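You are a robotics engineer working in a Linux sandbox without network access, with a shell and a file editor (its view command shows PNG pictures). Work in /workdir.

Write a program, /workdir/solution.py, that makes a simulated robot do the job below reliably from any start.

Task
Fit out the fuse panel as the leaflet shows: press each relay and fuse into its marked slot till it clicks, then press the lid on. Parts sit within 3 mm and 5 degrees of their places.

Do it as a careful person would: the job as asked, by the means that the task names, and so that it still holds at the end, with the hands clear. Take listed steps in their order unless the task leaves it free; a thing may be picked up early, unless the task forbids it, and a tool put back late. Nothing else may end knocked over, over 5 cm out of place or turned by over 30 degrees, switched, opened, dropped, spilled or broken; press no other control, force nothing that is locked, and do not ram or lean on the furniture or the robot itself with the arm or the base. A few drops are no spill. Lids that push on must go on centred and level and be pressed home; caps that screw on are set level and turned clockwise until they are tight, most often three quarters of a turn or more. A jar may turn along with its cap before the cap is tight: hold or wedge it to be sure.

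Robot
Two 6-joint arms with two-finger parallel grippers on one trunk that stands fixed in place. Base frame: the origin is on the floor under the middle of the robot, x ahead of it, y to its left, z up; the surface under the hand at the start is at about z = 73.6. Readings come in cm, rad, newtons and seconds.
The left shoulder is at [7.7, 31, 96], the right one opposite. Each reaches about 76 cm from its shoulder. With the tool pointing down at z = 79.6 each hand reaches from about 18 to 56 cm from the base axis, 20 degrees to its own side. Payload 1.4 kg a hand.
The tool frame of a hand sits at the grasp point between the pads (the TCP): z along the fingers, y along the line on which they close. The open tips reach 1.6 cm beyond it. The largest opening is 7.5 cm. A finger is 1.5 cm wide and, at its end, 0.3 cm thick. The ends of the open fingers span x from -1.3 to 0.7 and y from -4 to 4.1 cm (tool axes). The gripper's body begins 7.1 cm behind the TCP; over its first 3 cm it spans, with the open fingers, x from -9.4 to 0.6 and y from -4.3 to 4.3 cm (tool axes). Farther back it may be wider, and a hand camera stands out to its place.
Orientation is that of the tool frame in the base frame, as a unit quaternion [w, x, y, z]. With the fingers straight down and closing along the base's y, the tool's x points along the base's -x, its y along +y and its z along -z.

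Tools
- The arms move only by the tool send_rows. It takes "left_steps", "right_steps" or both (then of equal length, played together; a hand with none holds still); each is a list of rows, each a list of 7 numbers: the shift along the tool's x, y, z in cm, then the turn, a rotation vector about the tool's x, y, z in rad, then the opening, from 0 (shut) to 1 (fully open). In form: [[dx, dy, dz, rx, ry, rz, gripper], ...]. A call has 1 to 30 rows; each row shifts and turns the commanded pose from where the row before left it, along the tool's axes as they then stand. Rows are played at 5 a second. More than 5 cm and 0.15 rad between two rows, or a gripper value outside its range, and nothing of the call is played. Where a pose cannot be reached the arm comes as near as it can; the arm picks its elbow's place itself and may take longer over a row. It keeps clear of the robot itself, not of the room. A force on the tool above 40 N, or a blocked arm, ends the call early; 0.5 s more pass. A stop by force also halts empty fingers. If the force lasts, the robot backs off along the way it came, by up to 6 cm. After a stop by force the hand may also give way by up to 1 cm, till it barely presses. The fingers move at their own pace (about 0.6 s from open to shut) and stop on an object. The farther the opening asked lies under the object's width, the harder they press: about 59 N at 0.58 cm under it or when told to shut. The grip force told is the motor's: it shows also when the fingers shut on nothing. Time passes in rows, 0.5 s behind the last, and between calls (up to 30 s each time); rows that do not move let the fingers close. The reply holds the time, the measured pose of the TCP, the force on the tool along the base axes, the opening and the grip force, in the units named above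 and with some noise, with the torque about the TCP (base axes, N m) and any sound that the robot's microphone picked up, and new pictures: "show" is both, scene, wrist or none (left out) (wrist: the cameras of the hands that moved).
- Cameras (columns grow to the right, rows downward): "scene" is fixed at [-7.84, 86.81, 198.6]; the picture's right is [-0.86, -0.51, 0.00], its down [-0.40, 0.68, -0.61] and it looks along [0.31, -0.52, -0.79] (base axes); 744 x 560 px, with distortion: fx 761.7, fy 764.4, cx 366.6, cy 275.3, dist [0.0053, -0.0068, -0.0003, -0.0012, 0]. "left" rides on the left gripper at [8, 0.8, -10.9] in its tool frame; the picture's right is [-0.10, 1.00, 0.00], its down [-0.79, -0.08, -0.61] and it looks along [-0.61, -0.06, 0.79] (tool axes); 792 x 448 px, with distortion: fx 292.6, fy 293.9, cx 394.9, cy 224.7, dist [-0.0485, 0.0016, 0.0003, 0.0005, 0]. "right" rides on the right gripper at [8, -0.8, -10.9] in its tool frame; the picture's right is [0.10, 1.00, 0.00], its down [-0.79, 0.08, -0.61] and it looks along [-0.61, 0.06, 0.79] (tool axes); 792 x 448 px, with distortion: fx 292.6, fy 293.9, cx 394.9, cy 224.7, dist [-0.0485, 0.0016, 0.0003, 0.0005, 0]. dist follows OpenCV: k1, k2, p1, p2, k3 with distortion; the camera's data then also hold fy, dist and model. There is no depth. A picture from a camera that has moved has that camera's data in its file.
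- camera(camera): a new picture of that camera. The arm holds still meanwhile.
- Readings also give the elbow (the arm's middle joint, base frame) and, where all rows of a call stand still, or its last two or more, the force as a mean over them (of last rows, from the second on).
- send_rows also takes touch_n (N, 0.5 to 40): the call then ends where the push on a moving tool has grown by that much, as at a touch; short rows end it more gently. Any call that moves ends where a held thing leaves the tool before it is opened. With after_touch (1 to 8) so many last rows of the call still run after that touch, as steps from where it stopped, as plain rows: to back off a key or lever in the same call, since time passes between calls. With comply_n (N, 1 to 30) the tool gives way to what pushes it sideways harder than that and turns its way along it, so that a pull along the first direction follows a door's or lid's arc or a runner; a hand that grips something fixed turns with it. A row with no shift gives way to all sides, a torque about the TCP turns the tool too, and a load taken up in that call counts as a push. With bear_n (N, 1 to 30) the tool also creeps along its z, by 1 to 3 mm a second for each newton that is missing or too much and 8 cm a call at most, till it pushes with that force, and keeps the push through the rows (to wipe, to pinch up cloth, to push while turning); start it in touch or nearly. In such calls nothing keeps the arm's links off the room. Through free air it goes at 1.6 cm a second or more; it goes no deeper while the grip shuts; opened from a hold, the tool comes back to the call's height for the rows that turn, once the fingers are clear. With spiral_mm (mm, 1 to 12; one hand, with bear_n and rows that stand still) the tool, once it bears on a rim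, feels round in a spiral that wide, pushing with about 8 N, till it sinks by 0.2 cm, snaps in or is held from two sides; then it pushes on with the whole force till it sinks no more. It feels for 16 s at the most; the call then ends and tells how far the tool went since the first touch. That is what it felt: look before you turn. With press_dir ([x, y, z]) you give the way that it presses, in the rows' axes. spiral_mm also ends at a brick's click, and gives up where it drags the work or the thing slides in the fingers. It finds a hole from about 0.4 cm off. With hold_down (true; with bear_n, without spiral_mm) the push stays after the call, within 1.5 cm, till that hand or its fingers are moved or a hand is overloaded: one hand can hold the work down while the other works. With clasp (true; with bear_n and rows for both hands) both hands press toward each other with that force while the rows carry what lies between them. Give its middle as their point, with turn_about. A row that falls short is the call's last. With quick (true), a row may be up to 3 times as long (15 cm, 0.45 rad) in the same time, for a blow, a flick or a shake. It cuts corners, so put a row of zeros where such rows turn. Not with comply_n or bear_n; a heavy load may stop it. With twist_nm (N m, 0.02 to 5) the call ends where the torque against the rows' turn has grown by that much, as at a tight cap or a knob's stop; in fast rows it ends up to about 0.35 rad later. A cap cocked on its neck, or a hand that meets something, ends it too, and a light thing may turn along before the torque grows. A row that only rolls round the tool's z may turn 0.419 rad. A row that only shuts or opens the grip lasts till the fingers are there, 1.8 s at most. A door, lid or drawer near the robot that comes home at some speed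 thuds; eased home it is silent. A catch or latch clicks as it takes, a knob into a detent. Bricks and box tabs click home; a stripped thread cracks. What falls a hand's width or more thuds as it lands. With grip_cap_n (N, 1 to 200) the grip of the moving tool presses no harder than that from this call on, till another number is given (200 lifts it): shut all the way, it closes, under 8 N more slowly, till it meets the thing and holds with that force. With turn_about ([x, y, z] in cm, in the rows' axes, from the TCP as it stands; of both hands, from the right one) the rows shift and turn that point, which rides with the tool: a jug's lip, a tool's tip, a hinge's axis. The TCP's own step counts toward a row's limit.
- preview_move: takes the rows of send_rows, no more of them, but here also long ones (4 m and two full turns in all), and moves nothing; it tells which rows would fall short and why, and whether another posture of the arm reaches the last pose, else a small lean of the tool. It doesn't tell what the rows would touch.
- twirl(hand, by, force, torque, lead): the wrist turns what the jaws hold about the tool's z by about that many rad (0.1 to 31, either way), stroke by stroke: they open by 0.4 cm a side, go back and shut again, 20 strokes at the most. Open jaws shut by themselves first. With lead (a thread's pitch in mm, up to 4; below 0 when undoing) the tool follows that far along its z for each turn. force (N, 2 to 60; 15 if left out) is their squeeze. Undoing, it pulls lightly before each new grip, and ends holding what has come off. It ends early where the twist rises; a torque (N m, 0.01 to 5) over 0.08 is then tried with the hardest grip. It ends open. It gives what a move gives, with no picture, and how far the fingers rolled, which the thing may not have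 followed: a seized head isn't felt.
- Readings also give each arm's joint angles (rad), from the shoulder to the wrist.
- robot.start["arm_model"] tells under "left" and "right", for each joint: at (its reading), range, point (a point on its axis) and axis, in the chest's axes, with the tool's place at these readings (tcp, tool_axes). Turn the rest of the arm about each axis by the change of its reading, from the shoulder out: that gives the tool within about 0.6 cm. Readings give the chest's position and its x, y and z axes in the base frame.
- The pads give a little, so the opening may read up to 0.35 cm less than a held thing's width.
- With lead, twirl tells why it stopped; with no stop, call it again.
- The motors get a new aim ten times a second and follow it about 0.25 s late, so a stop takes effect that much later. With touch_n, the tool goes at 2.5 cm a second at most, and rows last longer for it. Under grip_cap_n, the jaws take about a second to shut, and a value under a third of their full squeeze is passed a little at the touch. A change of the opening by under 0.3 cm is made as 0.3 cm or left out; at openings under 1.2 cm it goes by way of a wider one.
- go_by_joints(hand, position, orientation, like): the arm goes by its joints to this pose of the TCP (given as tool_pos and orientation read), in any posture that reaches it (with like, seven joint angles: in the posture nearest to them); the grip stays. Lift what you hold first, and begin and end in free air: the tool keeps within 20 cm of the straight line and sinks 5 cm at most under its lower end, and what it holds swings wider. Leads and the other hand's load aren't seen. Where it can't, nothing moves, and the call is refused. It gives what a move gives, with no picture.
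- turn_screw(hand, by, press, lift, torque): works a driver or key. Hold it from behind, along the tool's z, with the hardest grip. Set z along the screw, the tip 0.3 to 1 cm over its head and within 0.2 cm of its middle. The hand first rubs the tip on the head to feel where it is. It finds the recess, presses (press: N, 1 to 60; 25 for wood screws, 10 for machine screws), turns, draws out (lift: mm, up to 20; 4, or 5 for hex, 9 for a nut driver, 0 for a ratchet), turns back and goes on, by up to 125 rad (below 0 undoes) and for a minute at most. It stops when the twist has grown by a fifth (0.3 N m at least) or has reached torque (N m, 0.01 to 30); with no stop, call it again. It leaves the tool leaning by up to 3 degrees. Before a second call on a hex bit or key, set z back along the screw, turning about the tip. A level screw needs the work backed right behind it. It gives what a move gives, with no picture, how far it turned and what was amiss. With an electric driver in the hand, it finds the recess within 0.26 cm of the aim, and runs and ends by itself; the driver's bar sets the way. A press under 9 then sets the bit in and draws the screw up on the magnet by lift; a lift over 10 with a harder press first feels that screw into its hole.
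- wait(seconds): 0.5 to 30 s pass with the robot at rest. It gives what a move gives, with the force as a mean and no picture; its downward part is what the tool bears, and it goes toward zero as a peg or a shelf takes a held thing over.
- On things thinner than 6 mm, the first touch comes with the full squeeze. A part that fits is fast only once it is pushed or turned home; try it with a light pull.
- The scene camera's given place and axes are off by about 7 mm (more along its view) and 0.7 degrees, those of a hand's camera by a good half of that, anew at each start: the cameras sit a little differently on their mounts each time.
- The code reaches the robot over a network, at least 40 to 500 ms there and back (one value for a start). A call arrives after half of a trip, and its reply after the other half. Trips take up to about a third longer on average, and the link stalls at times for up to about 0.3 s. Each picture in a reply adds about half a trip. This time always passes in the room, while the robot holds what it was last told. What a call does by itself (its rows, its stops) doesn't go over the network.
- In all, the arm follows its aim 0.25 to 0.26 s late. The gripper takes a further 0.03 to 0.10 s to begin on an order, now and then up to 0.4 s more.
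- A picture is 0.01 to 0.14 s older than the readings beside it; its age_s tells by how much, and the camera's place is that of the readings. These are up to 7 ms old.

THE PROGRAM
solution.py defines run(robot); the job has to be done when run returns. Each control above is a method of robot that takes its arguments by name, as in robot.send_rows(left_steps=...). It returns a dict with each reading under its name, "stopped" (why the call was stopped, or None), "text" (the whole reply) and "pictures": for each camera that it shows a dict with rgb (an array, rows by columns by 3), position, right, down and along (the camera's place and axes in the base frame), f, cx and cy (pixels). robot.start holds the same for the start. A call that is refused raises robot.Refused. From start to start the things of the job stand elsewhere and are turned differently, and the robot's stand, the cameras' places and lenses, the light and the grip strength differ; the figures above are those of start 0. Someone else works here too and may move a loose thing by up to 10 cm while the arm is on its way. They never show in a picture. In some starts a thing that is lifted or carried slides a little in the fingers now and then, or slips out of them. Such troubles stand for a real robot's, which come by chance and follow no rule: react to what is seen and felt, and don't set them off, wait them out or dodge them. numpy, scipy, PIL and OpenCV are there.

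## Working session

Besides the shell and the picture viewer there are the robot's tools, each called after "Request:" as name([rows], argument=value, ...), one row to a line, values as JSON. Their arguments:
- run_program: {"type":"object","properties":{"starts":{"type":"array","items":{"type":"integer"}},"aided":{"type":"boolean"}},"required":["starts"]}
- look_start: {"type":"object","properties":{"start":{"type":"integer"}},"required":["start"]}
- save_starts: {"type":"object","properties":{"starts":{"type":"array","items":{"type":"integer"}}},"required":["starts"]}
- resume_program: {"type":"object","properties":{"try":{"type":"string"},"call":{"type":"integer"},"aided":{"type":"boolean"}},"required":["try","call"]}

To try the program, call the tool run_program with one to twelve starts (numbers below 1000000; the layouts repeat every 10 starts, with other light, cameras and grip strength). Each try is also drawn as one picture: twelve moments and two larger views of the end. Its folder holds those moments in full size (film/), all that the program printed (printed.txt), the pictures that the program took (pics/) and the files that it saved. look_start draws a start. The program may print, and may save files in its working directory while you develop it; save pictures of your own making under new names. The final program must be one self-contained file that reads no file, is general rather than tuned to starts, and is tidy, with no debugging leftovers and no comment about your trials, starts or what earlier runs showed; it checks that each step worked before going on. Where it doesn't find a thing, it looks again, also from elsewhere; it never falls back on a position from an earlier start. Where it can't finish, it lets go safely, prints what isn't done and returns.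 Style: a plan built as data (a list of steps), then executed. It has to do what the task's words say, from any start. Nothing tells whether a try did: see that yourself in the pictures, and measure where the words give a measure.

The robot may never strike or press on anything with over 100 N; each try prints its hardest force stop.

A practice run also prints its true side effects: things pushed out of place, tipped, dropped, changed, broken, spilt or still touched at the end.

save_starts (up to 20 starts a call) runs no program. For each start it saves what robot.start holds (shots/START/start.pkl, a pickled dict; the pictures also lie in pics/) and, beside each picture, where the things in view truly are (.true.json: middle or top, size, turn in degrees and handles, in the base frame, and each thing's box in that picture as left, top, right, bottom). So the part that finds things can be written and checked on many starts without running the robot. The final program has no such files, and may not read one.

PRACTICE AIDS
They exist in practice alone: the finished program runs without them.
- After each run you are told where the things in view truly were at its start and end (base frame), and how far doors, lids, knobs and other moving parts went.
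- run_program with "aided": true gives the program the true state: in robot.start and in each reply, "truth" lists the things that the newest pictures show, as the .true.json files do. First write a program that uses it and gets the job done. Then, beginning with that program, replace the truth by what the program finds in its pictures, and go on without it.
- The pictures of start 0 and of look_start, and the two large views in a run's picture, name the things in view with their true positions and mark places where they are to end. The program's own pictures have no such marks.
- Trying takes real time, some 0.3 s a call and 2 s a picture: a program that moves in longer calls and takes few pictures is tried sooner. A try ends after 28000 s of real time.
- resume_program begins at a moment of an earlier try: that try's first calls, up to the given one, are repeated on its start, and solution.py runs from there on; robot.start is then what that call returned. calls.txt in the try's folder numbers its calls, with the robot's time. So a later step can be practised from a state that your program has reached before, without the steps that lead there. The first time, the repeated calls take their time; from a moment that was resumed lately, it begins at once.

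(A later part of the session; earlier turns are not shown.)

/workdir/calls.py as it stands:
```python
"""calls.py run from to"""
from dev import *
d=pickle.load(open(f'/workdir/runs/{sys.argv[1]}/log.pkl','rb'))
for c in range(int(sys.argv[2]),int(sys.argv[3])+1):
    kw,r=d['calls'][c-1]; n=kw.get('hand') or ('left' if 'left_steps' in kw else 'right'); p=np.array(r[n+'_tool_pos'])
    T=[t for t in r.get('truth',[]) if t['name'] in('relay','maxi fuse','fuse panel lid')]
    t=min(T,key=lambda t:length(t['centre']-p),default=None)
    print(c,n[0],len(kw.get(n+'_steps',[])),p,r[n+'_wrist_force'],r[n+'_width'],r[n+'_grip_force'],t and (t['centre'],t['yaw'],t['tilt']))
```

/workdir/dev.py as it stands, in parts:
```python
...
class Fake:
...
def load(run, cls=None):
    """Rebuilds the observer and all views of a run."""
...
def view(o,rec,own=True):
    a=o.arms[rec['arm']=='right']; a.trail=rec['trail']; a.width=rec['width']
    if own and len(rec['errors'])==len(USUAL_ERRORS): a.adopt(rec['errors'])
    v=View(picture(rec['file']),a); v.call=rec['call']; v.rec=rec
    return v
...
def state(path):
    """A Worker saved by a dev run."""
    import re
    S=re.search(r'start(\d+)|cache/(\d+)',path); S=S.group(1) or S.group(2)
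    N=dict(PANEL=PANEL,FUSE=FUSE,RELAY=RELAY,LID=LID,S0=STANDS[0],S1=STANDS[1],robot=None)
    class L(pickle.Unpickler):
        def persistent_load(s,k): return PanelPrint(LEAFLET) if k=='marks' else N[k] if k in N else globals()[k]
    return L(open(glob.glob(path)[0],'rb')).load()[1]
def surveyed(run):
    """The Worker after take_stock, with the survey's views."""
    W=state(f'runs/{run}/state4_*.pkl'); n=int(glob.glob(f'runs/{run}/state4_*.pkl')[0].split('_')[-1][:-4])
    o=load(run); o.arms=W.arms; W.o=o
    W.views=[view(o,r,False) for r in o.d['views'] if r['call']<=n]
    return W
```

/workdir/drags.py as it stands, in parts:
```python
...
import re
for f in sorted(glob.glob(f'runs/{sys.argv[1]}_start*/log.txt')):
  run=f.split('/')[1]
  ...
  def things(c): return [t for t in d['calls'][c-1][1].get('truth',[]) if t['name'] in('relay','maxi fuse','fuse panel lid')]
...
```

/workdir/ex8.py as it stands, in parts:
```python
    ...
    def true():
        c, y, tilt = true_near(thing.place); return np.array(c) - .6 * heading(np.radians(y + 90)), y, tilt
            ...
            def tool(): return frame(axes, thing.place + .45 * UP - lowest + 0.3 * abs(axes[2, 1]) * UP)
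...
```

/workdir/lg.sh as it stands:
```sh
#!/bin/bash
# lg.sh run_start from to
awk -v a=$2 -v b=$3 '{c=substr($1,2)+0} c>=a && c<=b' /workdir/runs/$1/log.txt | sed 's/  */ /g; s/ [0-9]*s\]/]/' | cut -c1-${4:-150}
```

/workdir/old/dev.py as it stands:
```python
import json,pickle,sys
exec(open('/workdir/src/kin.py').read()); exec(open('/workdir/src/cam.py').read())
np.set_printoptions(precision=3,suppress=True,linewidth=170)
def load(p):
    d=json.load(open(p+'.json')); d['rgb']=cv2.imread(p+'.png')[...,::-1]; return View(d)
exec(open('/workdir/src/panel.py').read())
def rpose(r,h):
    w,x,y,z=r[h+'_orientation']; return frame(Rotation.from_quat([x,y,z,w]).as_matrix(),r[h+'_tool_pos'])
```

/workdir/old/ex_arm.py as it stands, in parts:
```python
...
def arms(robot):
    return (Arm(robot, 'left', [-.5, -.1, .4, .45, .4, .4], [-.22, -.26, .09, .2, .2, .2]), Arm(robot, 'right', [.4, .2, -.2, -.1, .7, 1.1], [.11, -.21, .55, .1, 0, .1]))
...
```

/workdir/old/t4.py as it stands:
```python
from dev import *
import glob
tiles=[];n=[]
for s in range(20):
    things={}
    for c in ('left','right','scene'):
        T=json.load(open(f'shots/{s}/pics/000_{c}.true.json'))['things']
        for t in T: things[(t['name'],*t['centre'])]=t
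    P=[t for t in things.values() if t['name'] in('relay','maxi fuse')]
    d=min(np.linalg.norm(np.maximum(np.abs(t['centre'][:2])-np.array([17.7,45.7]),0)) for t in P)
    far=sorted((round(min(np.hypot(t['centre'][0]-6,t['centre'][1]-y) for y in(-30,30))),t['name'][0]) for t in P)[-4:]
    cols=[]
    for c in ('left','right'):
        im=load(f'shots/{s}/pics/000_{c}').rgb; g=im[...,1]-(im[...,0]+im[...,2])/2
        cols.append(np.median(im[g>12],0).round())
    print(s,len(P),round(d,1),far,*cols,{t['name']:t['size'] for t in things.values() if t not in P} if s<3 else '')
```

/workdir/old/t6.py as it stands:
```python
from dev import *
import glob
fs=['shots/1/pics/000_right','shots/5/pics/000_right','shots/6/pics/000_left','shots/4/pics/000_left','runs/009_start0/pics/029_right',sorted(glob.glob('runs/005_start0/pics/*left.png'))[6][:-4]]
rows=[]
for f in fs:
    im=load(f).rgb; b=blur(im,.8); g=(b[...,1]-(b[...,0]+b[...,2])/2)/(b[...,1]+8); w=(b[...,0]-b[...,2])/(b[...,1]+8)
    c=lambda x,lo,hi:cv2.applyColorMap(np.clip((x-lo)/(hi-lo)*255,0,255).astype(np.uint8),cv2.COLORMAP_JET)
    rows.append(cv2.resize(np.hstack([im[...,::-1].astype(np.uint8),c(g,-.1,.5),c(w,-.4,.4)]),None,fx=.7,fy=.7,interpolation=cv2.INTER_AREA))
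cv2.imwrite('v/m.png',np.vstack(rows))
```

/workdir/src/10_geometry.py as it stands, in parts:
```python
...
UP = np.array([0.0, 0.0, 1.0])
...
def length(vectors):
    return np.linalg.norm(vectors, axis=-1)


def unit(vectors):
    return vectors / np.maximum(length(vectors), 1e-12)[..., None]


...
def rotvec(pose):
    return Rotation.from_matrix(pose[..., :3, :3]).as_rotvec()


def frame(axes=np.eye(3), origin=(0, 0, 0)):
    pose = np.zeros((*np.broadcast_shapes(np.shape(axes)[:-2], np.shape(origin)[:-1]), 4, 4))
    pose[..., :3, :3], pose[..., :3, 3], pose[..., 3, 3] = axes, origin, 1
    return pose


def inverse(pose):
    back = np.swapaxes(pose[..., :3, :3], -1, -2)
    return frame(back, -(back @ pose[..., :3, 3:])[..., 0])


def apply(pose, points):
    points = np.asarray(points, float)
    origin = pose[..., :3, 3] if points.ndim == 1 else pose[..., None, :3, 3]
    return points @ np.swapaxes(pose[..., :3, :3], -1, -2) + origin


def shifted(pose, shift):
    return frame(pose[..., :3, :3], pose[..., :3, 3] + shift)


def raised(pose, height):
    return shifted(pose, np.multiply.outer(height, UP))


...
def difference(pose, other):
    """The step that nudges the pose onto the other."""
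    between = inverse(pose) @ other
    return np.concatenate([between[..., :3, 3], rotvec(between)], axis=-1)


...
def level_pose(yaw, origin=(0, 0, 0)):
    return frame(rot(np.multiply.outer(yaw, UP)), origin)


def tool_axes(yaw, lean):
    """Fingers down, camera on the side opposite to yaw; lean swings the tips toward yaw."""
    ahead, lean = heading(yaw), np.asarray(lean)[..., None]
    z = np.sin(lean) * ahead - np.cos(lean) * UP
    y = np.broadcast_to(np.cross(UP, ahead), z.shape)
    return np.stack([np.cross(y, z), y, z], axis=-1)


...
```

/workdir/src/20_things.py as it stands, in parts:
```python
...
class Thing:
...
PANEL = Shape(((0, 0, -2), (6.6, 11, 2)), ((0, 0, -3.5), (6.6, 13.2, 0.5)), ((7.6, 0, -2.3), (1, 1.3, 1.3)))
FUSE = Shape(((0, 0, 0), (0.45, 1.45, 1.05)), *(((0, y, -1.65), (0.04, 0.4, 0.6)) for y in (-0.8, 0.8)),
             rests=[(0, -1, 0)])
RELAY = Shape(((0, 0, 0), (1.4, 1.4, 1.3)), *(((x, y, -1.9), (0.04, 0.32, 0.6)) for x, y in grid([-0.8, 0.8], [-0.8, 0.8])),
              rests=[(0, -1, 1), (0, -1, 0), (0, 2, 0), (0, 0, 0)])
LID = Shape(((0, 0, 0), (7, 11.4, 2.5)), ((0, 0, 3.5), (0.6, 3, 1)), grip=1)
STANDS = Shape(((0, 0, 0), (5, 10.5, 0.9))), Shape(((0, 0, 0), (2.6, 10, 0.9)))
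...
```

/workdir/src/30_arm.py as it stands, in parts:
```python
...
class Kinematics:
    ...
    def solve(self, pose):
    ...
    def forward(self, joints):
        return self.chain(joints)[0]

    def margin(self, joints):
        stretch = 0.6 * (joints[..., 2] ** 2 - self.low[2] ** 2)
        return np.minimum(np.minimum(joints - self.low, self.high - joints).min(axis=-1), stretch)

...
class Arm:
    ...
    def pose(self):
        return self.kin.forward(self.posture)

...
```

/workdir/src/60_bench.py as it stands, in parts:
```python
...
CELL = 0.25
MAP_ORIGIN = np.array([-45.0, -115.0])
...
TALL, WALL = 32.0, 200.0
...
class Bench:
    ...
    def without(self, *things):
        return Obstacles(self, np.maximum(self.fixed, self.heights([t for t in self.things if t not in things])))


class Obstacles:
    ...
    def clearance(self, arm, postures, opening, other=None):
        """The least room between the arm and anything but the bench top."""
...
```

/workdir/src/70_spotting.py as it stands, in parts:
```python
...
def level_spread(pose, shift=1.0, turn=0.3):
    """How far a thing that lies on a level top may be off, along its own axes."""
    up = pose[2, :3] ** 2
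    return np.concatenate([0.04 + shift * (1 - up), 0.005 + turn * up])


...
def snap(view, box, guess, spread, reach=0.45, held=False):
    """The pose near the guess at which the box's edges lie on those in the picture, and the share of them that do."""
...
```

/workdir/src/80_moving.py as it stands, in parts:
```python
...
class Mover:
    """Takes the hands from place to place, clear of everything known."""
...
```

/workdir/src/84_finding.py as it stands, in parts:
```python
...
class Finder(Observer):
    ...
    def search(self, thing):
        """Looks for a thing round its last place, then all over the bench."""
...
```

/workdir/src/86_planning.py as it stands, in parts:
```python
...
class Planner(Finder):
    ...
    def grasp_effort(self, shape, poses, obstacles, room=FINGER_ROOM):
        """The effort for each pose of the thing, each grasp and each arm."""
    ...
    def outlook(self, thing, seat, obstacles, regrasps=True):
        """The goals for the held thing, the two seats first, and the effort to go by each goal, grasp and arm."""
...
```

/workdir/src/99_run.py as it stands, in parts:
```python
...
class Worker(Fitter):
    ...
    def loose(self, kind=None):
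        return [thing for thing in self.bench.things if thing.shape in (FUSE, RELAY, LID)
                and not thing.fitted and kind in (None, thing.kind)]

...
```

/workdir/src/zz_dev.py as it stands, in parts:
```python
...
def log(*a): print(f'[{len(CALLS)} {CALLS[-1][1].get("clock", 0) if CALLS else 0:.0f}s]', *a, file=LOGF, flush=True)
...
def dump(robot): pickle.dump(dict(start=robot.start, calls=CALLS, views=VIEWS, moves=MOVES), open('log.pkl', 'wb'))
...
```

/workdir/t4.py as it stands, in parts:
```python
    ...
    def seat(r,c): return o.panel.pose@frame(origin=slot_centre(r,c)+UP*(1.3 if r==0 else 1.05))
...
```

```bash
cd /workdir && for r in 012_start0 015_start2 015_start5 016_start2; do for c in $(grep '!!.*left the tool' runs/$r/log.txt | sed 's/^\[\([0-9]*\).*/\1/'); do echo $r $c; grep "^\[$c .*!!" runs/$r/log.txt | cut -c1-70;  python3 calls.py $r $((c-2)) $((c+1)) 2>&1 | tail -4; done; done; grep -h -o "heard: [a-z, ]*" runs/01[2-9]*/log.txt | sort | uniq -c
```

```text
012_start0 736
[736 2106s]   !! stopped in row 21 (left hand): the held thing left th
734 l 1 [27.69 42.02 75.99] [0.4, 0.2, 1.1] 2.75 59.2 ([28.6, 40.0, 74.1], -168.0, 90)
735 l 6 [27.8  41.85 81.43] [0.6, 0.7, -2.5] 2.75 59.7 ([28.6, 39.9, 79.4], -167.0, 90)
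736 l 24 [48.69 11.42 89.28] [0.4, -0.2, 0.1] 0.0 44.5 ([47.9, 12.6, 78.0], -139.0, 90)
737 l 19 [44.94 17.52 86.61] [-1.5, -1.0, 0.7] 7.51 0.0 ([47.9, 12.6, 78.0], -139.0, 90)
015_start2 325
[325 857s]   !! stopped in row 15 (right hand): the held thing left th
323 r 4 [55.73 -3.01 81.54] [2.0, 3.2, -7.4] 2.69 50.1 ([55.8, -2.2, 79.1], -88.0, 2)
324 r 6 [55.67 -2.89 81.71] [-8.2, 4.7, -13.4] 2.69 49.8 ([55.8, -2.2, 79.2], -88.0, 4)
325 r 26 [42.17  4.41 84.21] [-0.2, 0.4, -0.6] 0.0 38.8 ([37.7, 11.1, 74.7], 102.0, 90)
326 r 0 [42.23  4.49 84.21] [0.1, 1.3, -0.1] 0.0 38.5 ([37.7, 11.1, 74.7], 102.0, 90)
015_start5 327
[327 807s]   !! stopped in row 12 (right hand): the held thing left th
325 r 4 [54.35 -8.91 79.45] [5.0, 3.1, -7.9] 2.7 52.8 ([54.4, -8.3, 78.2], -91.0, 2)
326 r 6 [54.29 -8.8  79.65] [14.4, 5.5, -18.8] 2.72 53.2 ([54.4, -8.2, 78.2], -91.0, 5)
327 r 28 [43.06 -0.58 80.26] [2.0, 0.9, -1.5] 0.0 27.5 ([37.9, 1.1, 73.7], -68.0, 90)
328 r 0 [43.11 -0.58 80.19] [-1.4, 0.4, 0.0] 0.0 28.2 ([37.9, 1.1, 73.7], -68.0, 90)
016_start2 138
[138 389s]   !! stopped in row 14 (left hand): the held thing left the
136 l 6 [55.38 11.56 80.46] [-12.2, -0.8, 6.2] 2.69 50.0 ([55.4, 10.9, 79.1], 92.0, 2)
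137 l 7 [55.33 11.45 80.83] [6.8, -3.7, -13.7] 2.69 50.1 ([55.4, 10.8, 79.2], 92.0, 4)
138 l 26 [43.04 -4.56 81.1 ] [1.7, -1.0, 1.6] 0.0 36.6 ([48.4, -12.9, 76.0], -88.0, 96)
139 l 0 [43.06 -4.53 81.09] [1.4, -0.6, 0.6] 0.0 36.4 ([48.4, -12.9, 76.0], -88.0, 96)
    187 heard: snap
```

```bash
cd /workdir
cat > /tmp/a.py <<'E'
from dev import *
W=state('runs/019_start14/state6_*'); t=W.loose('FAN')[0]; seat=W.seat(0,1)
ob=W.bench.without(t)
print(t.pose, np.isfinite(W.grasp_effort(RELAY,t.pose[None],ob)).sum())
for y in range(0,90,15):
    e=W.grasp_effort(RELAY,(t.pose@level_pose(np.radians(y)))[None],ob)[0]; print(y,np.argwhere(np.isfinite(e)).tolist())
goals,eff=W.outlook(t,seat,ob)
print(eff.min(0).min(-1).reshape(4,-1).round(1))
rest=np.array([Thing('',RELAY,g).rest for g in goals])
for r in range(4): print(r,(rest==r).sum(),np.isfinite(W.grasp_effort(RELAY,goals[rest==r],ob)).sum((0,2)).reshape(4,-1))
E
python3 - < /tmp/a.py
```

```text
[[ 0.98 -0.21 -0.   59.38]
 [-0.21 -0.98  0.   -0.9 ]
 [-0.    0.   -1.   75.81]
 [ 0.    0.    0.    1.  ]] 3
0 [[36, 1], [61, 0], [61, 1]]
15 [[36, 1], [61, 0]]
30 [[36, 1]]
45 [[36, 1]]
60 [[36, 1]]
75 [[36, 0], [36, 1]]
[[3.  3.1 3.1 3.1 3.2 3.2 3.2 3.3 3.3 3.3 3.6 inf 3.  1.1 1.  1.  1.  1.1 inf inf inf inf inf inf inf]
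 [2.  2.4 2.7 2.7 inf inf inf inf inf inf inf inf 1.2 1.1 1.1 1.1 1.1 1.3 3.5 3.5 3.5 3.5 3.5 3.6 3.7]
 [3.  3.1 3.1 3.1 inf inf inf inf inf inf inf inf 3.  1.1 1.  1.  1.  1.1 3.2 3.3 3.3 3.3 3.3 3.4 3.5]
 [2.  2.4 2.7 2.7 3.4 3.4 3.4 3.5 3.5 3.6 3.8 inf 1.2 1.1 1.1 1.1 1.1 1.3 inf inf inf inf inf inf inf]]
0 352 [[  0   0   0   0   0   0   0   0   0   0   0   0   0   0   0   0   0   0   0   0   0   0   0   0   0]
 [  0   0   0   0   0   0   0   0   0   0   0   0   0   0   0   0   0  74 166 217 240 225 202 186 157]
 [  0   0   0   0   0   0   0   0   0   0   0   0   0   0   0   0   0   0   0   0   0   0   0   0   0]
 [  0   0   0 157 186 202 225 240 217 166  74   0   0   0   0   0   0   0   0   0   0   0   0   0   0]]
1 352 [[  0   0   0 157 186 202 225 240 217 166  74   0   0   0   0   0   0   0   0   0   0   0   0   0   0]
 [  0   0   0   0   0   0   0   0   0   0   0   0   0   0   0   0   0   0   0   0   0   0   0   0   0]
 [  0   0   0   0   0   0   0   0   0   0   0   0   0   0   0   0   0  74 166 217 240 225 202 186 157]
 [  0   0   0   0   0   0   0   0   0   0   0   0   0   0   0   0   0   0   0   0   0   0   0   0   0]]
2 352 [[  0   0   0   0   0   0   0   0   0   0   0 177   0   0   0   0   0   0   0   0   0   0   0   0   0]
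 [  0   0   0   0   0   0   0   0   0   0   0 177   0   0   0   0   0   0   0   0   0   0   0   0   0]
 [  0   0   0   0   0   0   0   0   0   0   0 177   0   0   0   0   0   0   0   0   0   0   0   0   0]
 [  0   0   0   0   0   0   0   0   0   0   0 177   0   0   0   0   0   0   0   0   0   0   0   0   0]]
3 354 [[214 170 117  67   0   0   0   0   0   0   0   0 236 225 204 192 182 148   0   0   0   0   0   0   0]
 [216 171 118  68   0   0   0   0   0   0   0   0 238 226 205 192 182 148   0   0   0   0   0   0   0]
 [214 170 117  67   0   0   0   0   0   0   0   0 236 225 204 192 182 148   0   0   0   0   0   0   0]
 [216 171 118  68   0   0   0   0   0   0   0   0 238 226 205 192 182 148   0   0   0   0   0   0   0]]
```

```bash
cd /workdir && cat t6.py reach.py; cat > /tmp/a.py <<'E'
from dev import *
W=state('runs/019_start57/state6_*'); seat=W.seat(0,1); ob=W.bench.without()
print(seat[:3,3])
for arm in W.arms:
  for yaw in (0,1,3):
    for lean in (53,59,65,70,75):
        T=seat@frame(tool_axes(yaw*np.pi/2,np.radians(lean))); T=shifted(T,-T[:3,2])
        q=arm.kin.solve(raised(T,np.array([0,5.])))
        if q[0,2]>0: print(arm.name,yaw,lean,q[0],arm.kin.margin(q),ob.clearance(arm,q,3.1),arm.kin.low[2])
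E
python3 - < /tmp/a.py
```

```text
from dev import *
o=stocked(sys.argv[1],Worker); o.bench.things=o.bench.things[:4]
for r,c in np.ndindex(3,5):
    sh=FUSE if r else RELAY; seats=o.seat(r,c)@HALF_TURNS; ob=o.bench.without()
    tools=seats[0]@grasps(sh); E=o.grasp_effort(sh,seats[:1],ob,.3)[0].min(1); out=[]
    for T,e in zip(tools,E):
        lean=round(np.degrees(np.arctan2(-T[2,0],-T[2,2])))
        if r and (50<lean<66 or -66<lean<-20):
            a=min(o.arms,key=lambda a:length(T[:3,3]-a.kin.base)); q=a.kin.solve(raised(T,np.array([0,5.]))); m=a.kin.margin(q).min()
            if np.isfinite(e): out.append(f'{lean}:{e:.1f}')
            elif m>.05:
                ce,ra=a.balls(q,3.2); d=(ob.distance(ce)-ra).min(0); t=(ob.trunk_distance(ce)-np.clip(ra+.4,2,3.9)).min(0); t[-7:-4]=9
                out.append(f'{lean}:(ob{d.argmin()} {d.min():.1f} tr{t.argmin()-len(t)} {t.min():.1f})')
            elif m>-.15: out.append(f'{lean}:(j{np.minimum(q-a.kin.low,a.kin.high-q).min(0).argmin()} {m:.2f})')
    if r: print(r,c,*out)
    o.bench.things.append(Thing('',sh,seats[0],True))
print(o.arms[0].kin.low,o.arms[0].kin.high,o.arms[0].kin.links,o.arms[0].kin.wrist)
import json,glob,numpy as np
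for n in sorted(range(60),key=lambda n:(n%10,n)):
    T={}
    for f in glob.glob(f'shots/{n}/pics/*.true.json'):
        L=json.load(open(f)); L=L if isinstance(L,list) else L['things']
        for t in L: T[(t['name'],*t['centre'])]=t
    T=list(T.values()); S=np.array([[6,30],[6,-30]])
    d=lambda t:np.linalg.norm(S-t['centre'][:2],axis=1).min()
    P=sorted([round(d(t)) for t in T if t['name'] in('relay','maxi fuse')],reverse=True)
    g=lambda k:[t for t in T if t['name']==k]
    def rel(t):
        v=t['centre'][:2]-S[np.linalg.norm(S-t['centre'][:2],axis=1).argmin()]; return round((t['yaw']-np.degrees(np.arctan2(v[1],v[0])))%180-90)
    print(n,len(P),P[:4],'lid',*[(round(d(t)),rel(t)) for t in g('fuse panel lid')],'st',*[(round(d(t))) for t in g('fuse stand')+g('relay stand')],*[round(t['yaw']%180-90) for t in g('fuse stand')],end=' | ' if n//10%2==0 else '\n')
[70.57  7.96 80.21]
left 0 53 [-0.43  1.4   0.25  0.68  0.46 -0.4 ] [ 0.03 -0.15] [0.43 2.63] 0.15
left 0 59 [-0.44  1.27  0.58  0.37  0.51 -0.36] [0.19 0.15] [-0.73  2.76] 0.15
left 0 65 [-0.45  1.23  0.76  0.13  0.56 -0.31] [0.33 0.31] [-2.33  2.67] 0.15
left 0 70 [-0.46  1.22  0.86 -0.06  0.59 -0.26] [0.43 0.43] [-2.05  1.37] 0.15
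left 0 75 [-0.47  1.23  0.93 -0.24  0.62 -0.21] [0.51 0.53] [-2.05  0.09] 0.15
right 0 75 [ 0.63  1.6   0.16  0.12 -0.43  0.14] [0.   0.02] [-2.05  0.09] 0.15229381552952836
```

```bash
cd /workdir && cat t4.py; cat > /tmp/a.py <<'E'
from dev import *
for f in sorted(glob.glob('cache/*.pkl')):
    W=state(f); G=inverse(W.panel.pose)
    pts=np.argwhere(W.bench.top)[:,::-1]*CELL+MAP_ORIGIN; P=apply(G,np.insert(pts,2,0,axis=1))
    pts=np.argwhere(W.bench.fixed==TALL)[:,::-1]*CELL+MAP_ORIGIN; Q=apply(G,np.insert(pts,2,0,axis=1)); Q=Q[(Q[:,0]>10)&(Q[:,0]<28)&(abs(Q[:,1])<50)]
    print(f,[(apply(G,t.place)[:2].round(1).tolist(),round(np.degrees(rotvec(G@t.pose)[2]))%180) for t in W.bench.things[1:4]],P.min(0)[:2].round(),P.max(0)[:2].round(),Q.min(0)[:2].round(),Q.max(0)[1].round())
j=json.load(open(glob.glob('shots/4/pics/*scene*.true.json')[0])); print([t for t in (j if isinstance(j,list) else j['things']) if t['name'] not in('relay','maxi fuse')])
E
python3 - < /tmp/a.py
```

```text
from dev import *
from multiprocessing import Pool
cv2.setNumThreads(1)
def lean(T): return round(np.degrees(np.arctan2(-T[2,0],-T[2,2])))
def f(run):
    o=stocked(run,Planner); t0=time.time(); out=[]
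    parts=o.bench.things[4:]
    def seat(r,c): return o.panel.pose@frame(origin=slot_centre(r,c)+UP*(1.3 if r==0 else 1.05))
    def do(m):
        s=f'{m.action[0]}{m.arm.name[0]}({lean(m.thing.pose@m.grasp)},{lean(m.goal@m.grasp)}|{m.cost:.1f})'
        if m.action=='fit' and abs(m.grasp[1,1])<.5: s+='X'
        if m.action=='drag': s+=f'[{min(length((m.thing.place-a.kin.base)[:2]) for a in o.arms):.0f} d{length(m.goal[:3,3]-m.thing.place):.0f} t{length(rotvec(m.goal@inverse(m.thing.pose))):.1f} r{abs((m.goal@m.grasp)[2,1]):.1f}]'
        m.thing.pose=m.goal; return s
    full=Thing('full',Shape(((0,0,1),(6,10.5,1.6))),o.panel.pose)
    for _ in range(25):
        o.bench.things.append(full)
        hard=[p for p in parts if np.isinf(o.grasp_effort(p.shape,p.pose[None],o.bench.without(p)).min())]
        o.bench.things.remove(full)
        hard.sort(key=lambda p:min(length((p.place-a.kin.base)[:2]) for a in o.arms))
        for p in hard:
            m=o.plan_carry(p,seat(0 if p.shape is RELAY else 1,2),False)
            if np.isinf(m.cost): m=o.plan_drag(p,seat(0 if p.shape is RELAY else 1,2))
            if np.isfinite(m.cost): out.append(f'{parts.index(p)}:'+do(m)); break
        else: break
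    out.append(f'\n  LEFT {[(round(min(length((p.place-a.kin.base)[:2]) for a in o.arms)),p.place[:2].round()) for p in hard]}\n ')
    for r,c in [*np.ndindex(3,5),(3,0)]:
        S=seat(r,c) if r<3 else raised(o.panel.pose,1.3)
        for _ in range(6):
            m=min([o.plan_carry(p,S) for p in o.bench.things if p.kind==(LEAFLET[r][c] if r<3 else 'lid') and not p.fitted],key=lambda m:m.cost)
            if np.isinf(m.cost): m=min([o.plan_drag(p,S) for p in o.bench.things if p.kind==(LEAFLET[r][c] if r<3 else 'lid') and not p.fitted],key=lambda m:m.cost)
            if np.isinf(m.cost): out.append('FAIL'); break
            s=do(m); out.append(s if r==3 or m.action=='drag' else s[:2])
            if m.action=='fit': m.thing.fitted=True; break
        out.append(';')
    print(run,f'{time.time()-t0:.0f}s',__import__('resource').getrusage(0).ru_maxrss >> 10,' '.join(out),flush=True)
with Pool(2) as p: p.map(f,sys.argv[1:] or list(pickle.load(open('v/calib.pkl','rb'))),1)
cache/11.pkl [([-0.5, 29.9], 0), ([-7.5, -29.5], 0), ([13.8, -42.8], 7)] [-40. -63.] [47. 64.] [ 21. -50.] 17.0
cache/14.pkl [([-1.6, 30.0], 0), ([-7.5, -30.5], 0), ([16.4, -39.3], 25)] [-40. -63.] [48. 65.] [ 20. -10.] 22.0
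cache/18.pkl [([-1.5, 30.0], 0), ([-7.5, -29.5], 0), ([7.0, -28.4], 0)] [-40. -63.] [48. 65.] [ 19. -17.] 10.0
cache/19.pkl [([-1.5, 30.0], 0), ([-7.5, -29.5], 0), ([17.9, -38.2], 117)] [-40. -63.] [49. 65.] [ 22. -21.] 21.0
cache/2.pkl [([-1.5, 30.0], 0), ([-7.5, -29.6], 0), ([11.4, -32.7], 5)] [-42. -63.] [48. 65.] [ 21. -43.] 24.0
cache/20.pkl [([-1.5, 30.0], 0), ([-7.5, -29.4], 0), ([16.2, -40.5], 136)] [-39. -63.] [48. 64.] [ 19. -50.] 15.0
cache/43.pkl [([-2.9, 29.9], 177), ([-7.5, -29.6], 0), ([11.4, -30.8], 4)] [-48. -63.] [48. 65.] [ 20. -39.] 20.0
cache/5.pkl [([-1.5, 30.1], 0), ([-7.5, -30.4], 0), ([4.0, -28.7], 2)] [-40. -63.] [49. 65.] [ 18. -23.] 19.0
cache/57.pkl [([-1.6, 30.0], 0), ([-7.5, -30.6], 0), ([6.6, -34.9], 13)] [-40. -63.] [48. 65.] [20.  3.] 32.0
cache/6.pkl [([-1.5, 30.0], 0), ([-7.5, -30.5], 0), ([14.4, -28.6], 93)] [-40. -63.] [48. 64.] [ 23. -17.] 22.0
[{'name': 'fuse panel lid', 'centre': [75.6, 50.1, 78.2], 'size': [22.8, 14.0, 7.0], 'yaw': -5.0, 'tilt': 0, 'foot_top_z': [74.7, 81.7], 'box': [350, 125, 415, 186]}, {'name': 'fuse stand', 'centre': [6.4, 69.3, 75.6], 'size': [21.0, 10.0, 1.8], 'yaw': -30.0, 'tilt': 0, 'foot_top_z': [74.7, 76.5], 'box': [184, 382, 308, 515]}]
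```

```bash
cd /workdir && cat > /tmp/a.py <<'E'
from dev import *
import re
for f in sorted(glob.glob('runs/019_start*/log.txt')):
    d=pickle.load(open(f[:-3]+'pkl','rb')); o=Mover(Fake(d['start'])); L=open(f).read().split('\n'); M={m[0]:m for m in d['moves']}; out=[];big=[]
    for i,l in enumerate(L):
        if 'snap\']' in l and 'bear' in L[i+1]: out.append(L[i+1].split()[3])
        if ' bear 2' in l or ' bear 3' in l:
            m=M[int(l[1:].split()[0])]; K=o.arms[m[1]=='right'].nominal
            big.append((length((K.forward(m[2][-1])-K.forward(m[3]))[:3,3]).round(1),np.abs(m[2][-1]-m[3]).max().round(2),length(difference(K.forward(m[2][-1]),K.forward(m[3]))[3:]).round(2),int(l.split()[3])))
    print(f[14:16],*out,np.array(sorted(big)[-2:]).tolist())
E
python3 - < /tmp/a.py
```

```text
11 23 18 23 18 18 18 18 18 18 18 18 18 23 18 13 23 [[19.2, 0.33, 0.59, 23.0], [21.8, 0.36, 0.64, 23.0]]
14 23 18 23 23 23 18 23 18 18 18 18 18 23 [[16.6, 0.37, 0.57, 23.0], [17.2, 0.39, 0.59, 23.0]]
18 18 18 18 18 18 18 18 23 23 18 18 18 23 18 23 [[17.8, 0.35, 0.59, 23.0], [17.9, 0.36, 0.59, 23.0]]
19 23 23 [[17.1, 0.44, 0.53, 32.0], [17.1, 0.45, 0.53, 32.0]]
2/ 18 18 18 18 23 18 18 13 18 23 18 18 18 23 18 18 [[17.7, 0.31, 0.55, 23.0], [18.2, 0.37, 0.6, 23.0]]
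20 18 23 23 23 23 18 23 18 18 18 18 18 18 23 18 23 [[19.1, 0.41, 0.63, 23.0], [19.2, 0.4, 0.63, 23.0]]
43 18 23 18 23 23 18 18 18 13 18 18 18 18 13 23 18 [[17.2, 0.3, 0.54, 23.0], [19.4, 0.33, 0.59, 23.0]]
5/ 18 23 23 23 23 18 23 18 18 18 18 18 18 13 23 18 [[17.7, 0.35, 0.58, 23.0], [19.0, 0.32, 0.58, 23.0]]
57 18 18 18 18 18 18 18 18 18 23 18 [[20.2, 0.37, 0.64, 23.0]]
6/ 23 23 18 23 18 18 18 18 23 18 18 18 23 23 [[17.1, 0.42, 0.61, 23.0], [17.4, 0.39, 0.59, 23.0]]
```

```bash
cd /workdir && cat touch.py; for a in "5 483" "5 495" "2 567" "6 283"; do set -- $a; ./lg.sh 019_start$1 $(($2-6)) $2 | grep -E "MOVE|settled"; python3 calls.py 019_start$1 $(($2-1)) $2; python3 touch.py 019_start$1 $2; done; python3 calls.py 019_start57 475 480; ./lg.sh 019_start57 470 480
```

```text
"""touch.py run call: things' points nearest to the hand model, in tool coordinates"""
from dev import *
o=load(sys.argv[1]); S=[PANEL,FUSE,RELAY,LID,*STANDS]
for c in map(int,sys.argv[2:]):
    rec=[r for r in o.d['views'] if r['call']<=c][-1]; v=view(o,rec)
    kw,r=o.d['calls'][c-1]; a=o.arms['right_steps' in kw]; a.take(dict(r)); T=a.pose
    print(c,a.name,'width',a.width,'force',r[a.name+'_wrist_force'],'moment',r[a.name+'_moment'],'up in tool',T[2,:3],'cmd-joint torque',([m for m in o.d['moves'] if m[0]<=c][-1][2][-1]-a.joints)*JOINT_GAINS)
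    F=np.array(r[a.name+'_wrist_force'])@T[:3,:3]; M=np.array(r[a.name+'_moment'])@T[:3,:3]*100
    print('  line of force through',np.cross(F,M)/(F@F),'dir',unit(F))
    cs,rs=a.balls(a.posture,a.width)
    for k,i,p,f in rec['things']:
        P=np.vstack([apply(p,c0+grid(*(np.linspace(-x,x,2+int(x/.2)) for x in h))) for c0,h in S[i].boxes])
        d=length(P[:,None]-cs)-rs; j=np.unravel_index(d.argmin(),d.shape)
        if d.min()<2.5: print('  ',k,f'{d.min():.2f}','ball',j[1],apply(inverse(T),cs[j[1]]),rs[j[1]],'point',apply(inverse(T),P[j[0]]))
[478] MOVE carry 30 A left 6.0 lean 47 47 [64.3 7.15 73.86] [ 30. -10. 73.86] rest 0
[483] settled [-1.02 0.61 -0.38 -0.43 -1.11 0.59]
482 l 6 [63.85  8.7  75.62] [9.0, -0.9, -1.9] 4.28 0.0 ([63.3, 8.6, 73.7], 22.0, 90)
483 l 5 [64.11  8.6  75.62] [1.5, -0.3, 0.2] 4.28 0.1 ([63.3, 8.6, 73.7], 22.0, 90)
483 left width 4.28 force [1.5, -0.3, 0.2] moment [-0.01, -0.01, -0.02] up in tool [-0.74  0.01 -0.67] cmd-joint torque [-0.45 -1.63  4.9  -0.26  0.13 -0.03]
  line of force through [ 1.22  0.73 -0.22] dir [-0.44  0.84  0.31]
   stand 2.39 ball 37 [  8.6  -0.  -11.7] 2.3 point [ 11.44  -3.73 -11.53]
   30 A 0.33 ball 13 [ 0.45 -2.24  1.35] 0.2 point [ 0.76 -2.08  1.75]
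   20 A 2.27 ball 37 [  8.6  -0.  -11.7] 2.3 point [ 13.02   1.15 -11.86]
[489] MOVE carry 30 A left 8.2 lean 47 47 [64.36 7.1 73.86] [ 30. -10. 73.86] rest 0
[495] settled [-1.18 0.42 -0.31 -0.38 -1.27 0.46]
494 l 6 [64.08  8.41 75.72] [-5.9, 1.0, 0.4] 4.28 0.0 ([63.3, 8.6, 73.7], 22.0, 90)
495 l 5 [64.12  8.52 75.69] [10.4, -1.6, -2.3] 4.28 0.1 ([63.3, 8.6, 73.7], 22.0, 90)
495 left width 4.28 force [10.4, -1.6, -2.3] moment [0.01, 0.1, 0.03] up in tool [-0.75  0.01 -0.67] cmd-joint torque [-0.25 -0.96  3.63 -0.15  0.14  0.04]
  line of force through [-0.9   0.05 -0.36] dir [-0.16  0.85  0.51]
   stand 2.40 ball 37 [  8.6  -0.  -11.7] 2.3 point [ 11.28  -3.84 -11.3 ]
   30 A 0.42 ball 13 [ 0.45 -2.24  1.35] 0.2 point [ 0.84 -2.02  1.78]
   20 A 2.36 ball 37 [  8.6  -0.  -11.7] 2.3 point [ 13.09   1.21 -11.91]
[561] MOVE carry 50 A left 4.5 lean 37 37 [70.06 31.42 74.87] [36. -6. 74.87] rest 0
[567] settled [-0.54 -0.02 -0.39 0.24 -0.64 -0.05]
566 l 4 [67.73 34.14 76.08] [-5.3, -1.2, 5.2] 4.17 0.1 ([68.7, 34.5, 74.7], -97.0, 90)
567 l 5 [68.08 34.23 76.08] [-7.7, -1.3, 1.4] 4.21 0.1 ([68.7, 34.5, 74.7], -97.0, 90)
567 left width 4.21 force [-7.7, -1.3, 1.4] moment [-0.04, -0.06, -0.01] up in tool [-0.61 -0.   -0.79] cmd-joint torque [ 0.09  0.1   0.65 -0.07  0.11 -0.03]
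  line of force through [-0.56 -0.16 -0.39] dir [ 0.6  -0.42 -0.68]
   stand 2.33 ball 37 [  8.6   0.  -11.7] 2.3 point [11.8   0.03 -8.36]
   50 A 0.52 ball 13 [ 0.45 -2.21  1.35] 0.2 point [ 0.57 -1.5   1.45]
[278] MOVE fit 40 A right 2.2 lean -25 65 [36.22 -3.76 73.92] [ 50.35 -15.59 78.52] rest 0
[283] settled [ 0.2 -0.23 -0.53 0.81 0.08 0.44]
282 r 4 [37.04 -4.3  75.64] [-3.2, -1.0, 5.3] 4.25 0.1 ([36.9, -3.6, 73.7], 18.0, 90)
283 r 4 [37.06 -4.28 75.65] [-1.4, 0.1, 5.8] 4.25 0.1 ([36.9, -3.6, 73.7], 18.0, 90)
283 right width 4.25 force [-1.4, 0.1, 5.8] moment [-0.62, -0.55, -0.33] up in tool [ 0.42 -0.02 -0.91] cmd-joint torque [ 0.38  1.72  0.86 -0.4  -0.07  0.07]
  line of force through [-11.33   4.7   -7.97] dir [ 0.49 -0.23 -0.84]
   panel 0.40 ball 12 [-8.4   3.12 -6.1 ] 1.1 point [-9.13  4.44 -6.12]
   40 A 0.31 ball 1 [-0.55  2.23  1.35] 0.2 point [-0.68  1.73  1.31]
   20 A 1.72 ball 1 [-0.55  2.23  1.35] 0.2 point [-1.39  3.95  1.39]
475 l 17 [66.57 49.38 81.92] [-6.2, -3.5, -0.3] 4.3 0.0 ([67.9, 48.1, 75.2], 159.0, 90)
476 l 6 [66.29 49.18 78.14] [-0.6, 0.5, 1.0] 4.3 0.0 ([67.9, 48.1, 75.2], 159.0, 90)
477 l 4 [65.92 49.23 76.73] [-1.5, -1.5, 0.8] 4.3 0.2 ([67.9, 48.1, 75.2], 159.0, 90)
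478 l 1 [66.08 49.47 76.76] [2.6, 2.0, 1.6] 0.0 40.4 ([69.8, 48.0, 75.2], 121.0, 90)
479 l 1 [66.08 49.47 76.76] [1.7, 0.9, 1.9] 0.0 40.0 ([69.8, 48.0, 75.2], 121.0, 90)
480 l 6 [65.96 49.42 81.5 ] [1.1, 0.2, -1.2] 0.0 40.0 ([69.8, 48.0, 75.2], 121.0, 90)
[470] !! None ['heard: snap']
[470] bear 18 0.19 [ 0.48 -0.06 -0.82 0.67 -1.65 -0.73] [1.5, -0.2, 14.4] ([61.9, 5.2, 79.3], 99.0, 2)
[471] bear 4 0.15 [ 0.06 -0.03 -0.04 1.06 -0.28 0.03] [3.5, -0.8, 3.1] ([61.9, 5.2, 79.3], 99.0, 2)
[472] bear 0.5 0.06 [-0.02 -0.09 0.04 1. -0.02 0.25] [-6.0, 5.2, 0.9] ([61.9, 5.2, 79.3], 99.0, 2)
[474] STEP 17 fit 30 A into slot 3 of row 3
[474] MOVE carry 30 A left 3.8 lean 47 47 [66.68 50.08 75.36] [ 42. -10. 75.36] rest 0
[477] settled [ 0.16 -0.22 0.13 0.6 -0.1 -0.31]
[478] SETBACK the fingers missed the 30 A
```

```bash
cd /workdir && cat > /tmp/a.py <<'E'
from dev import *
import re
S=[PANEL,FUSE,RELAY,LID,*STANDS]; R=[]
for f in sorted(glob.glob('runs/019_start*/log.txt')):
    run=f.split('/')[1]; o=load(run)
    for l in open(f):
        if re.search('MOVE (fit|carry) (?!lid)',l):
            c0=int(l[1:].split()[0]); a=np.array(re.findall(r'\[([-\d. ]+)\]',l)[-2].split(),float); lean=int(l.split('lean')[1].split()[0])
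            recs=[r for r in o.d['views'] if r['call']>c0][:3]
            if len(recs)<3 or recs[1]['call']!=recs[0]['call']+1 or not 2<recs[2]['width']<3: continue
            k,i,p,_=min(recs[0]['things'],key=lambda t:length(t[2][:3,3]-a)); V=[view(o,r) for r in recs]; row=[]
            for sz in (0,.1,.2,.4):
                P=p; out=[]
                for v,reach,h in zip(V,(.8,.45,.3),(0,0,1)):
                    sp=level_spread(P); sp[:3]+=sz*P[2,:3]**2
                    P,sh=snap(v,S[i].grip,P,sp,reach,h); out.append(P[:3,3]-p[:3,3])
                    if sz==0: P[2,3]=p[2,3]
                u=unit(np.cross(V[0].tool[:3,1],UP)); row.append(np.array(out)@np.array([u,np.cross(UP,u),UP]).T)
            R.append((i,lean,np.array(row),run,c0))
pickle.dump(R,open('/tmp/R.pkl','wb'))
for i in (1,2):
  for lo,hi in ((-50,-10),(-10,30),(30,70)):
    X=np.array([r[2] for r in R if r[0]==i and lo<=r[1]<hi]); print(i,lo,len(X))
    for k in range(4): print('   ',k,'1-0',(X[:,k,1]-X[:,k,0]).mean(0)[::2],(X[:,k,1]-X[:,k,0]).std(0)[::2],'2-1',(X[:,k,2]-X[:,k,1]).mean(0)[::2],(X[:,k,2]-X[:,k,1]).std(0)[::2],'z',X[:,k,:,2].mean(0),X[:,k,:,2].std(0))
E
python3 - < /tmp/a.py
```

```text
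1 -50 93
    0 1-0 [ 0. -0.] [0.04 0.  ] 2-1 [-0.03  0.  ] [0.05 0.  ] z [-0. -0. -0.] [0. 0. 0.]
    1 1-0 [-0.   -0.04] [0.04 0.02] 2-1 [-0.04 -0.02] [0.05 0.02] z [-0.02 -0.06 -0.08] [0.01 0.03 0.05]
    2 1-0 [-0.   -0.09] [0.04 0.05] 2-1 [-0.04 -0.03] [0.05 0.04] z [-0.06 -0.15 -0.18] [0.03 0.07 0.11]
    3 1-0 [-0.   -0.13] [0.04 0.08] 2-1 [-0.04 -0.  ] [0.05 0.07] z [-0.14 -0.27 -0.27] [0.08 0.14 0.18]
1 -10 24
    0 1-0 [-0.02 -0.  ] [0.08 0.  ] 2-1 [0.06 0.  ] [0.14 0.  ] z [-0.   -0.01 -0.  ] [0.   0.01 0.  ]
    1 1-0 [ 0.02 -0.03] [0.08 0.04] 2-1 [ 0.1  -0.02] [0.14 0.03] z [-0.02 -0.06 -0.08] [0.04 0.07 0.08]
    2 1-0 [ 0.04 -0.04] [0.08 0.04] 2-1 [ 0.09 -0.02] [0.13 0.06] z [-0.04 -0.08 -0.1 ] [0.08 0.1  0.12]
    3 1-0 [ 0.03 -0.03] [0.07 0.05] 2-1 [ 0.07 -0.  ] [0.16 0.1 ] z [-0.06 -0.1  -0.1 ] [0.12 0.12 0.15]
1 30 43
    0 1-0 [-0.08 -0.01] [0.19 0.01] 2-1 [0.03 0.01] [0.25 0.01] z [-0.   -0.01 -0.01] [0.01 0.01 0.01]
    1 1-0 [ 0.04 -0.05] [0.1  0.06] 2-1 [ 0.17 -0.01] [0.21 0.05] z [-0.03 -0.08 -0.09] [0.06 0.11 0.13]
    2 1-0 [ 0.05 -0.05] [0.09 0.06] 2-1 [ 0.18 -0.01] [0.25 0.07] z [-0.05 -0.1  -0.11] [0.1  0.12 0.16]
    3 1-0 [ 0.05 -0.04] [0.09 0.06] 2-1 [ 0.21 -0.02] [0.32 0.1 ] z [-0.07 -0.11 -0.13] [0.12 0.13 0.17]
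2 -50 45
    0 1-0 [-0.01 -0.  ] [0.04 0.  ] 2-1 [-0.01 -0.  ] [0.05 0.  ] z [-0. -0. -0.] [0. 0. 0.]
    1 1-0 [-0.01 -0.01] [0.04 0.03] 2-1 [-0.01 -0.03] [0.05 0.02] z [-0.   -0.02 -0.04] [0.02 0.05 0.06]
    2 1-0 [-0.01 -0.03] [0.04 0.07] 2-1 [-0.01 -0.06] [0.05 0.05] z [-0.01 -0.04 -0.09] [0.05 0.11 0.11]
    3 1-0 [-0.01 -0.06] [0.04 0.15] 2-1 [-0.   -0.07] [0.05 0.13] z [-0.02 -0.07 -0.14] [0.1  0.22 0.16]
2 -10 19
    0 1-0 [ 0.01 -0.  ] [0.09 0.  ] 2-1 [0.04 0.  ] [0.1  0.01] z [-0.   -0.01 -0.  ] [0. 0. 0.]
    1 1-0 [ 0.06 -0.04] [0.1  0.04] 2-1 [ 0.05 -0.01] [0.1  0.04] z [-0.02 -0.06 -0.07] [0.02 0.05 0.07]
    2 1-0 [ 0.09 -0.06] [0.11 0.07] 2-1 [ 0.04 -0.  ] [0.1  0.07] z [-0.04 -0.1  -0.11] [0.04 0.07 0.11]
    3 1-0 [ 0.1  -0.07] [0.12 0.11] 2-1 [ 0.04 -0.  ] [0.15 0.14] z [-0.06 -0.13 -0.14] [0.06 0.11 0.16]
2 30 66
    0 1-0 [ 0.14 -0.01] [0.16 0.02] 2-1 [0.01 0.02] [0.29 0.02] z [-0.01 -0.02  0.  ] [0.01 0.03 0.02]
    1 1-0 [0.15 0.03] [0.25 0.09] 2-1 [-0.09  0.05] [0.28 0.07] z [-0.1  -0.07 -0.01] [0.05 0.09 0.07]
    2 1-0 [0.09 0.06] [0.25 0.09] 2-1 [-0.12  0.06] [0.28 0.09] z [-0.14 -0.07 -0.01] [0.07 0.1  0.08]
    3 1-0 [0.05 0.09] [0.25 0.1 ] 2-1 [-0.13  0.07] [0.28 0.09] z [-0.16 -0.07 -0.  ] [0.08 0.1  0.08]
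```

```bash
cd /workdir && cat > t8.py <<'E'
"""fit errors by pick type -> /tmp/F.pkl"""
from dev import *
import re
S=[PANEL,FUSE,RELAY,LID,*STANDS]; F=[]
vec=lambda l:[np.array(x.replace(',',' ').split(),float) for x in re.findall(r'\[([-\d., ]+)\]',l)]
for f in sorted(glob.glob(f'runs/{sys.argv[1]}_start*/log.txt')):
    run=f.split('/')[1]; o=load(run); L=open(f).read().split('\n'); M={m[0]:m for m in o.d['moves']}
    for n,l in enumerate(L):
        if re.search('MOVE fit (?!lid)',l):
            c0=int(l[1:].split()[0]); a,b=vec(l)[-2:]; lean,lean2=map(int,l.split('lean')[1].split()[:2])
            rest=L[n+1:]; end=next((i for i,x in enumerate(rest) if 'MOVE' in x or 'STEP' in x),None); mine=rest[:end]
            step=rest[:next((i for i,x in enumerate(rest) if 'STEP' in x),None)]
            k=[i for i,x in enumerate(mine) if ' seat ' in x]; fin=[x for x in step if 'bear 0.5' in x]
            if not k or not fin or 'None' in fin[-1]: continue
            st=[x for x in mine[k[0]:] if 'settled' in x][0]; c=int(st[1:].split()[0]); off=vec(st)[0][:3]
            home=vec(fin[-1])[-1]; t=min(o.d['calls'][c-1][1]['truth'],key=lambda t:length(t['centre']-home))
            recs=[r for r in o.d['views'] if c0<r['call']<c]; arm=view(o,recs[-1]).arm; arm.joints=M[c][3]; T=arm.pose
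            u=unit(np.cross(T[:3,1],UP)); R=np.array([u,np.cross(UP,u),UP])
            e=R@(t['centre']-home-1.6*UP-T[:3,:3]@off)
            kk,i,p,_=min(recs[0]['things'],key=lambda t:length(t[2][:3,3]-a))
            F.append(dict(run=run,c0=c0,i=i,lean=lean,lean2=lean2,e=e,toR=R@T[:3,:3],p=p,hold=recs[-1]['hold'],rubs=sum(' rub ' in x for x in mine)))
pickle.dump(F,open('/tmp/F.pkl','wb'))
for key in sorted({(f['i'],f['lean'],f['lean2']) for f in F}):
    G=[f for f in F if (f['i'],f['lean'],f['lean2'])==key]; E=np.array([f['e'] for f in G])
    print(key,len(G),E.mean(0),E.std(0),[(f['run'][9:],f['c0'],*f['e'].round(1)[:2].tolist()) for f in G if f['rubs']>1])
E
python3 t8.py 019
```

```text
(1, -37, 53) 66 [ 0.07  0.02 -0.05] [0.08 0.07 0.05] [('5', 405, 0.1, 0.2), ('6', 451, 0.1, -0.0), ('6', 513, 0.1, -0.1)]
(1, -25, 65) 22 [0.02 0.05 0.01] [0.08 0.08 0.07] []
(2, -37, 53) 9 [ 0.03  0.03 -0.1 ] [0.16 0.23 0.12] [('19', 102, 0.1, 0.0), ('2', 173, 0.3, -0.4), ('2', 214, -0.2, 0.6)]
(2, -25, 65) 6 [-0.12  0.04 -0.1 ] [0.18 0.08 0.1 ] [('14', 114, -0.5, 0.1)]
(2, 34, 34) 7 [-0.11  0.03 -0.09] [0.12 0.04 0.06] [('11', 180, -0.2, 0.0), ('14', 176, -0.3, 0.1), ('20', 208, -0.0, 0.0)]
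(2, 43, 43) 11 [-0.1   0.03 -0.1 ] [0.15 0.06 0.07] [('11', 149, -0.3, -0.0), ('14', 230, -0.3, -0.0), ('43', 284, -0.4, 0.1)]
(2, 47, -43) 7 [ 0.02 -0.01 -0.02] [0.08 0.08 0.23] [('19', 138, 0.1, 0.0)]
(2, 53, 53) 7 [-0.1  -0.03 -0.13] [0.2  0.08 0.07] [('2', 266, -0.2, -0.1)]
```

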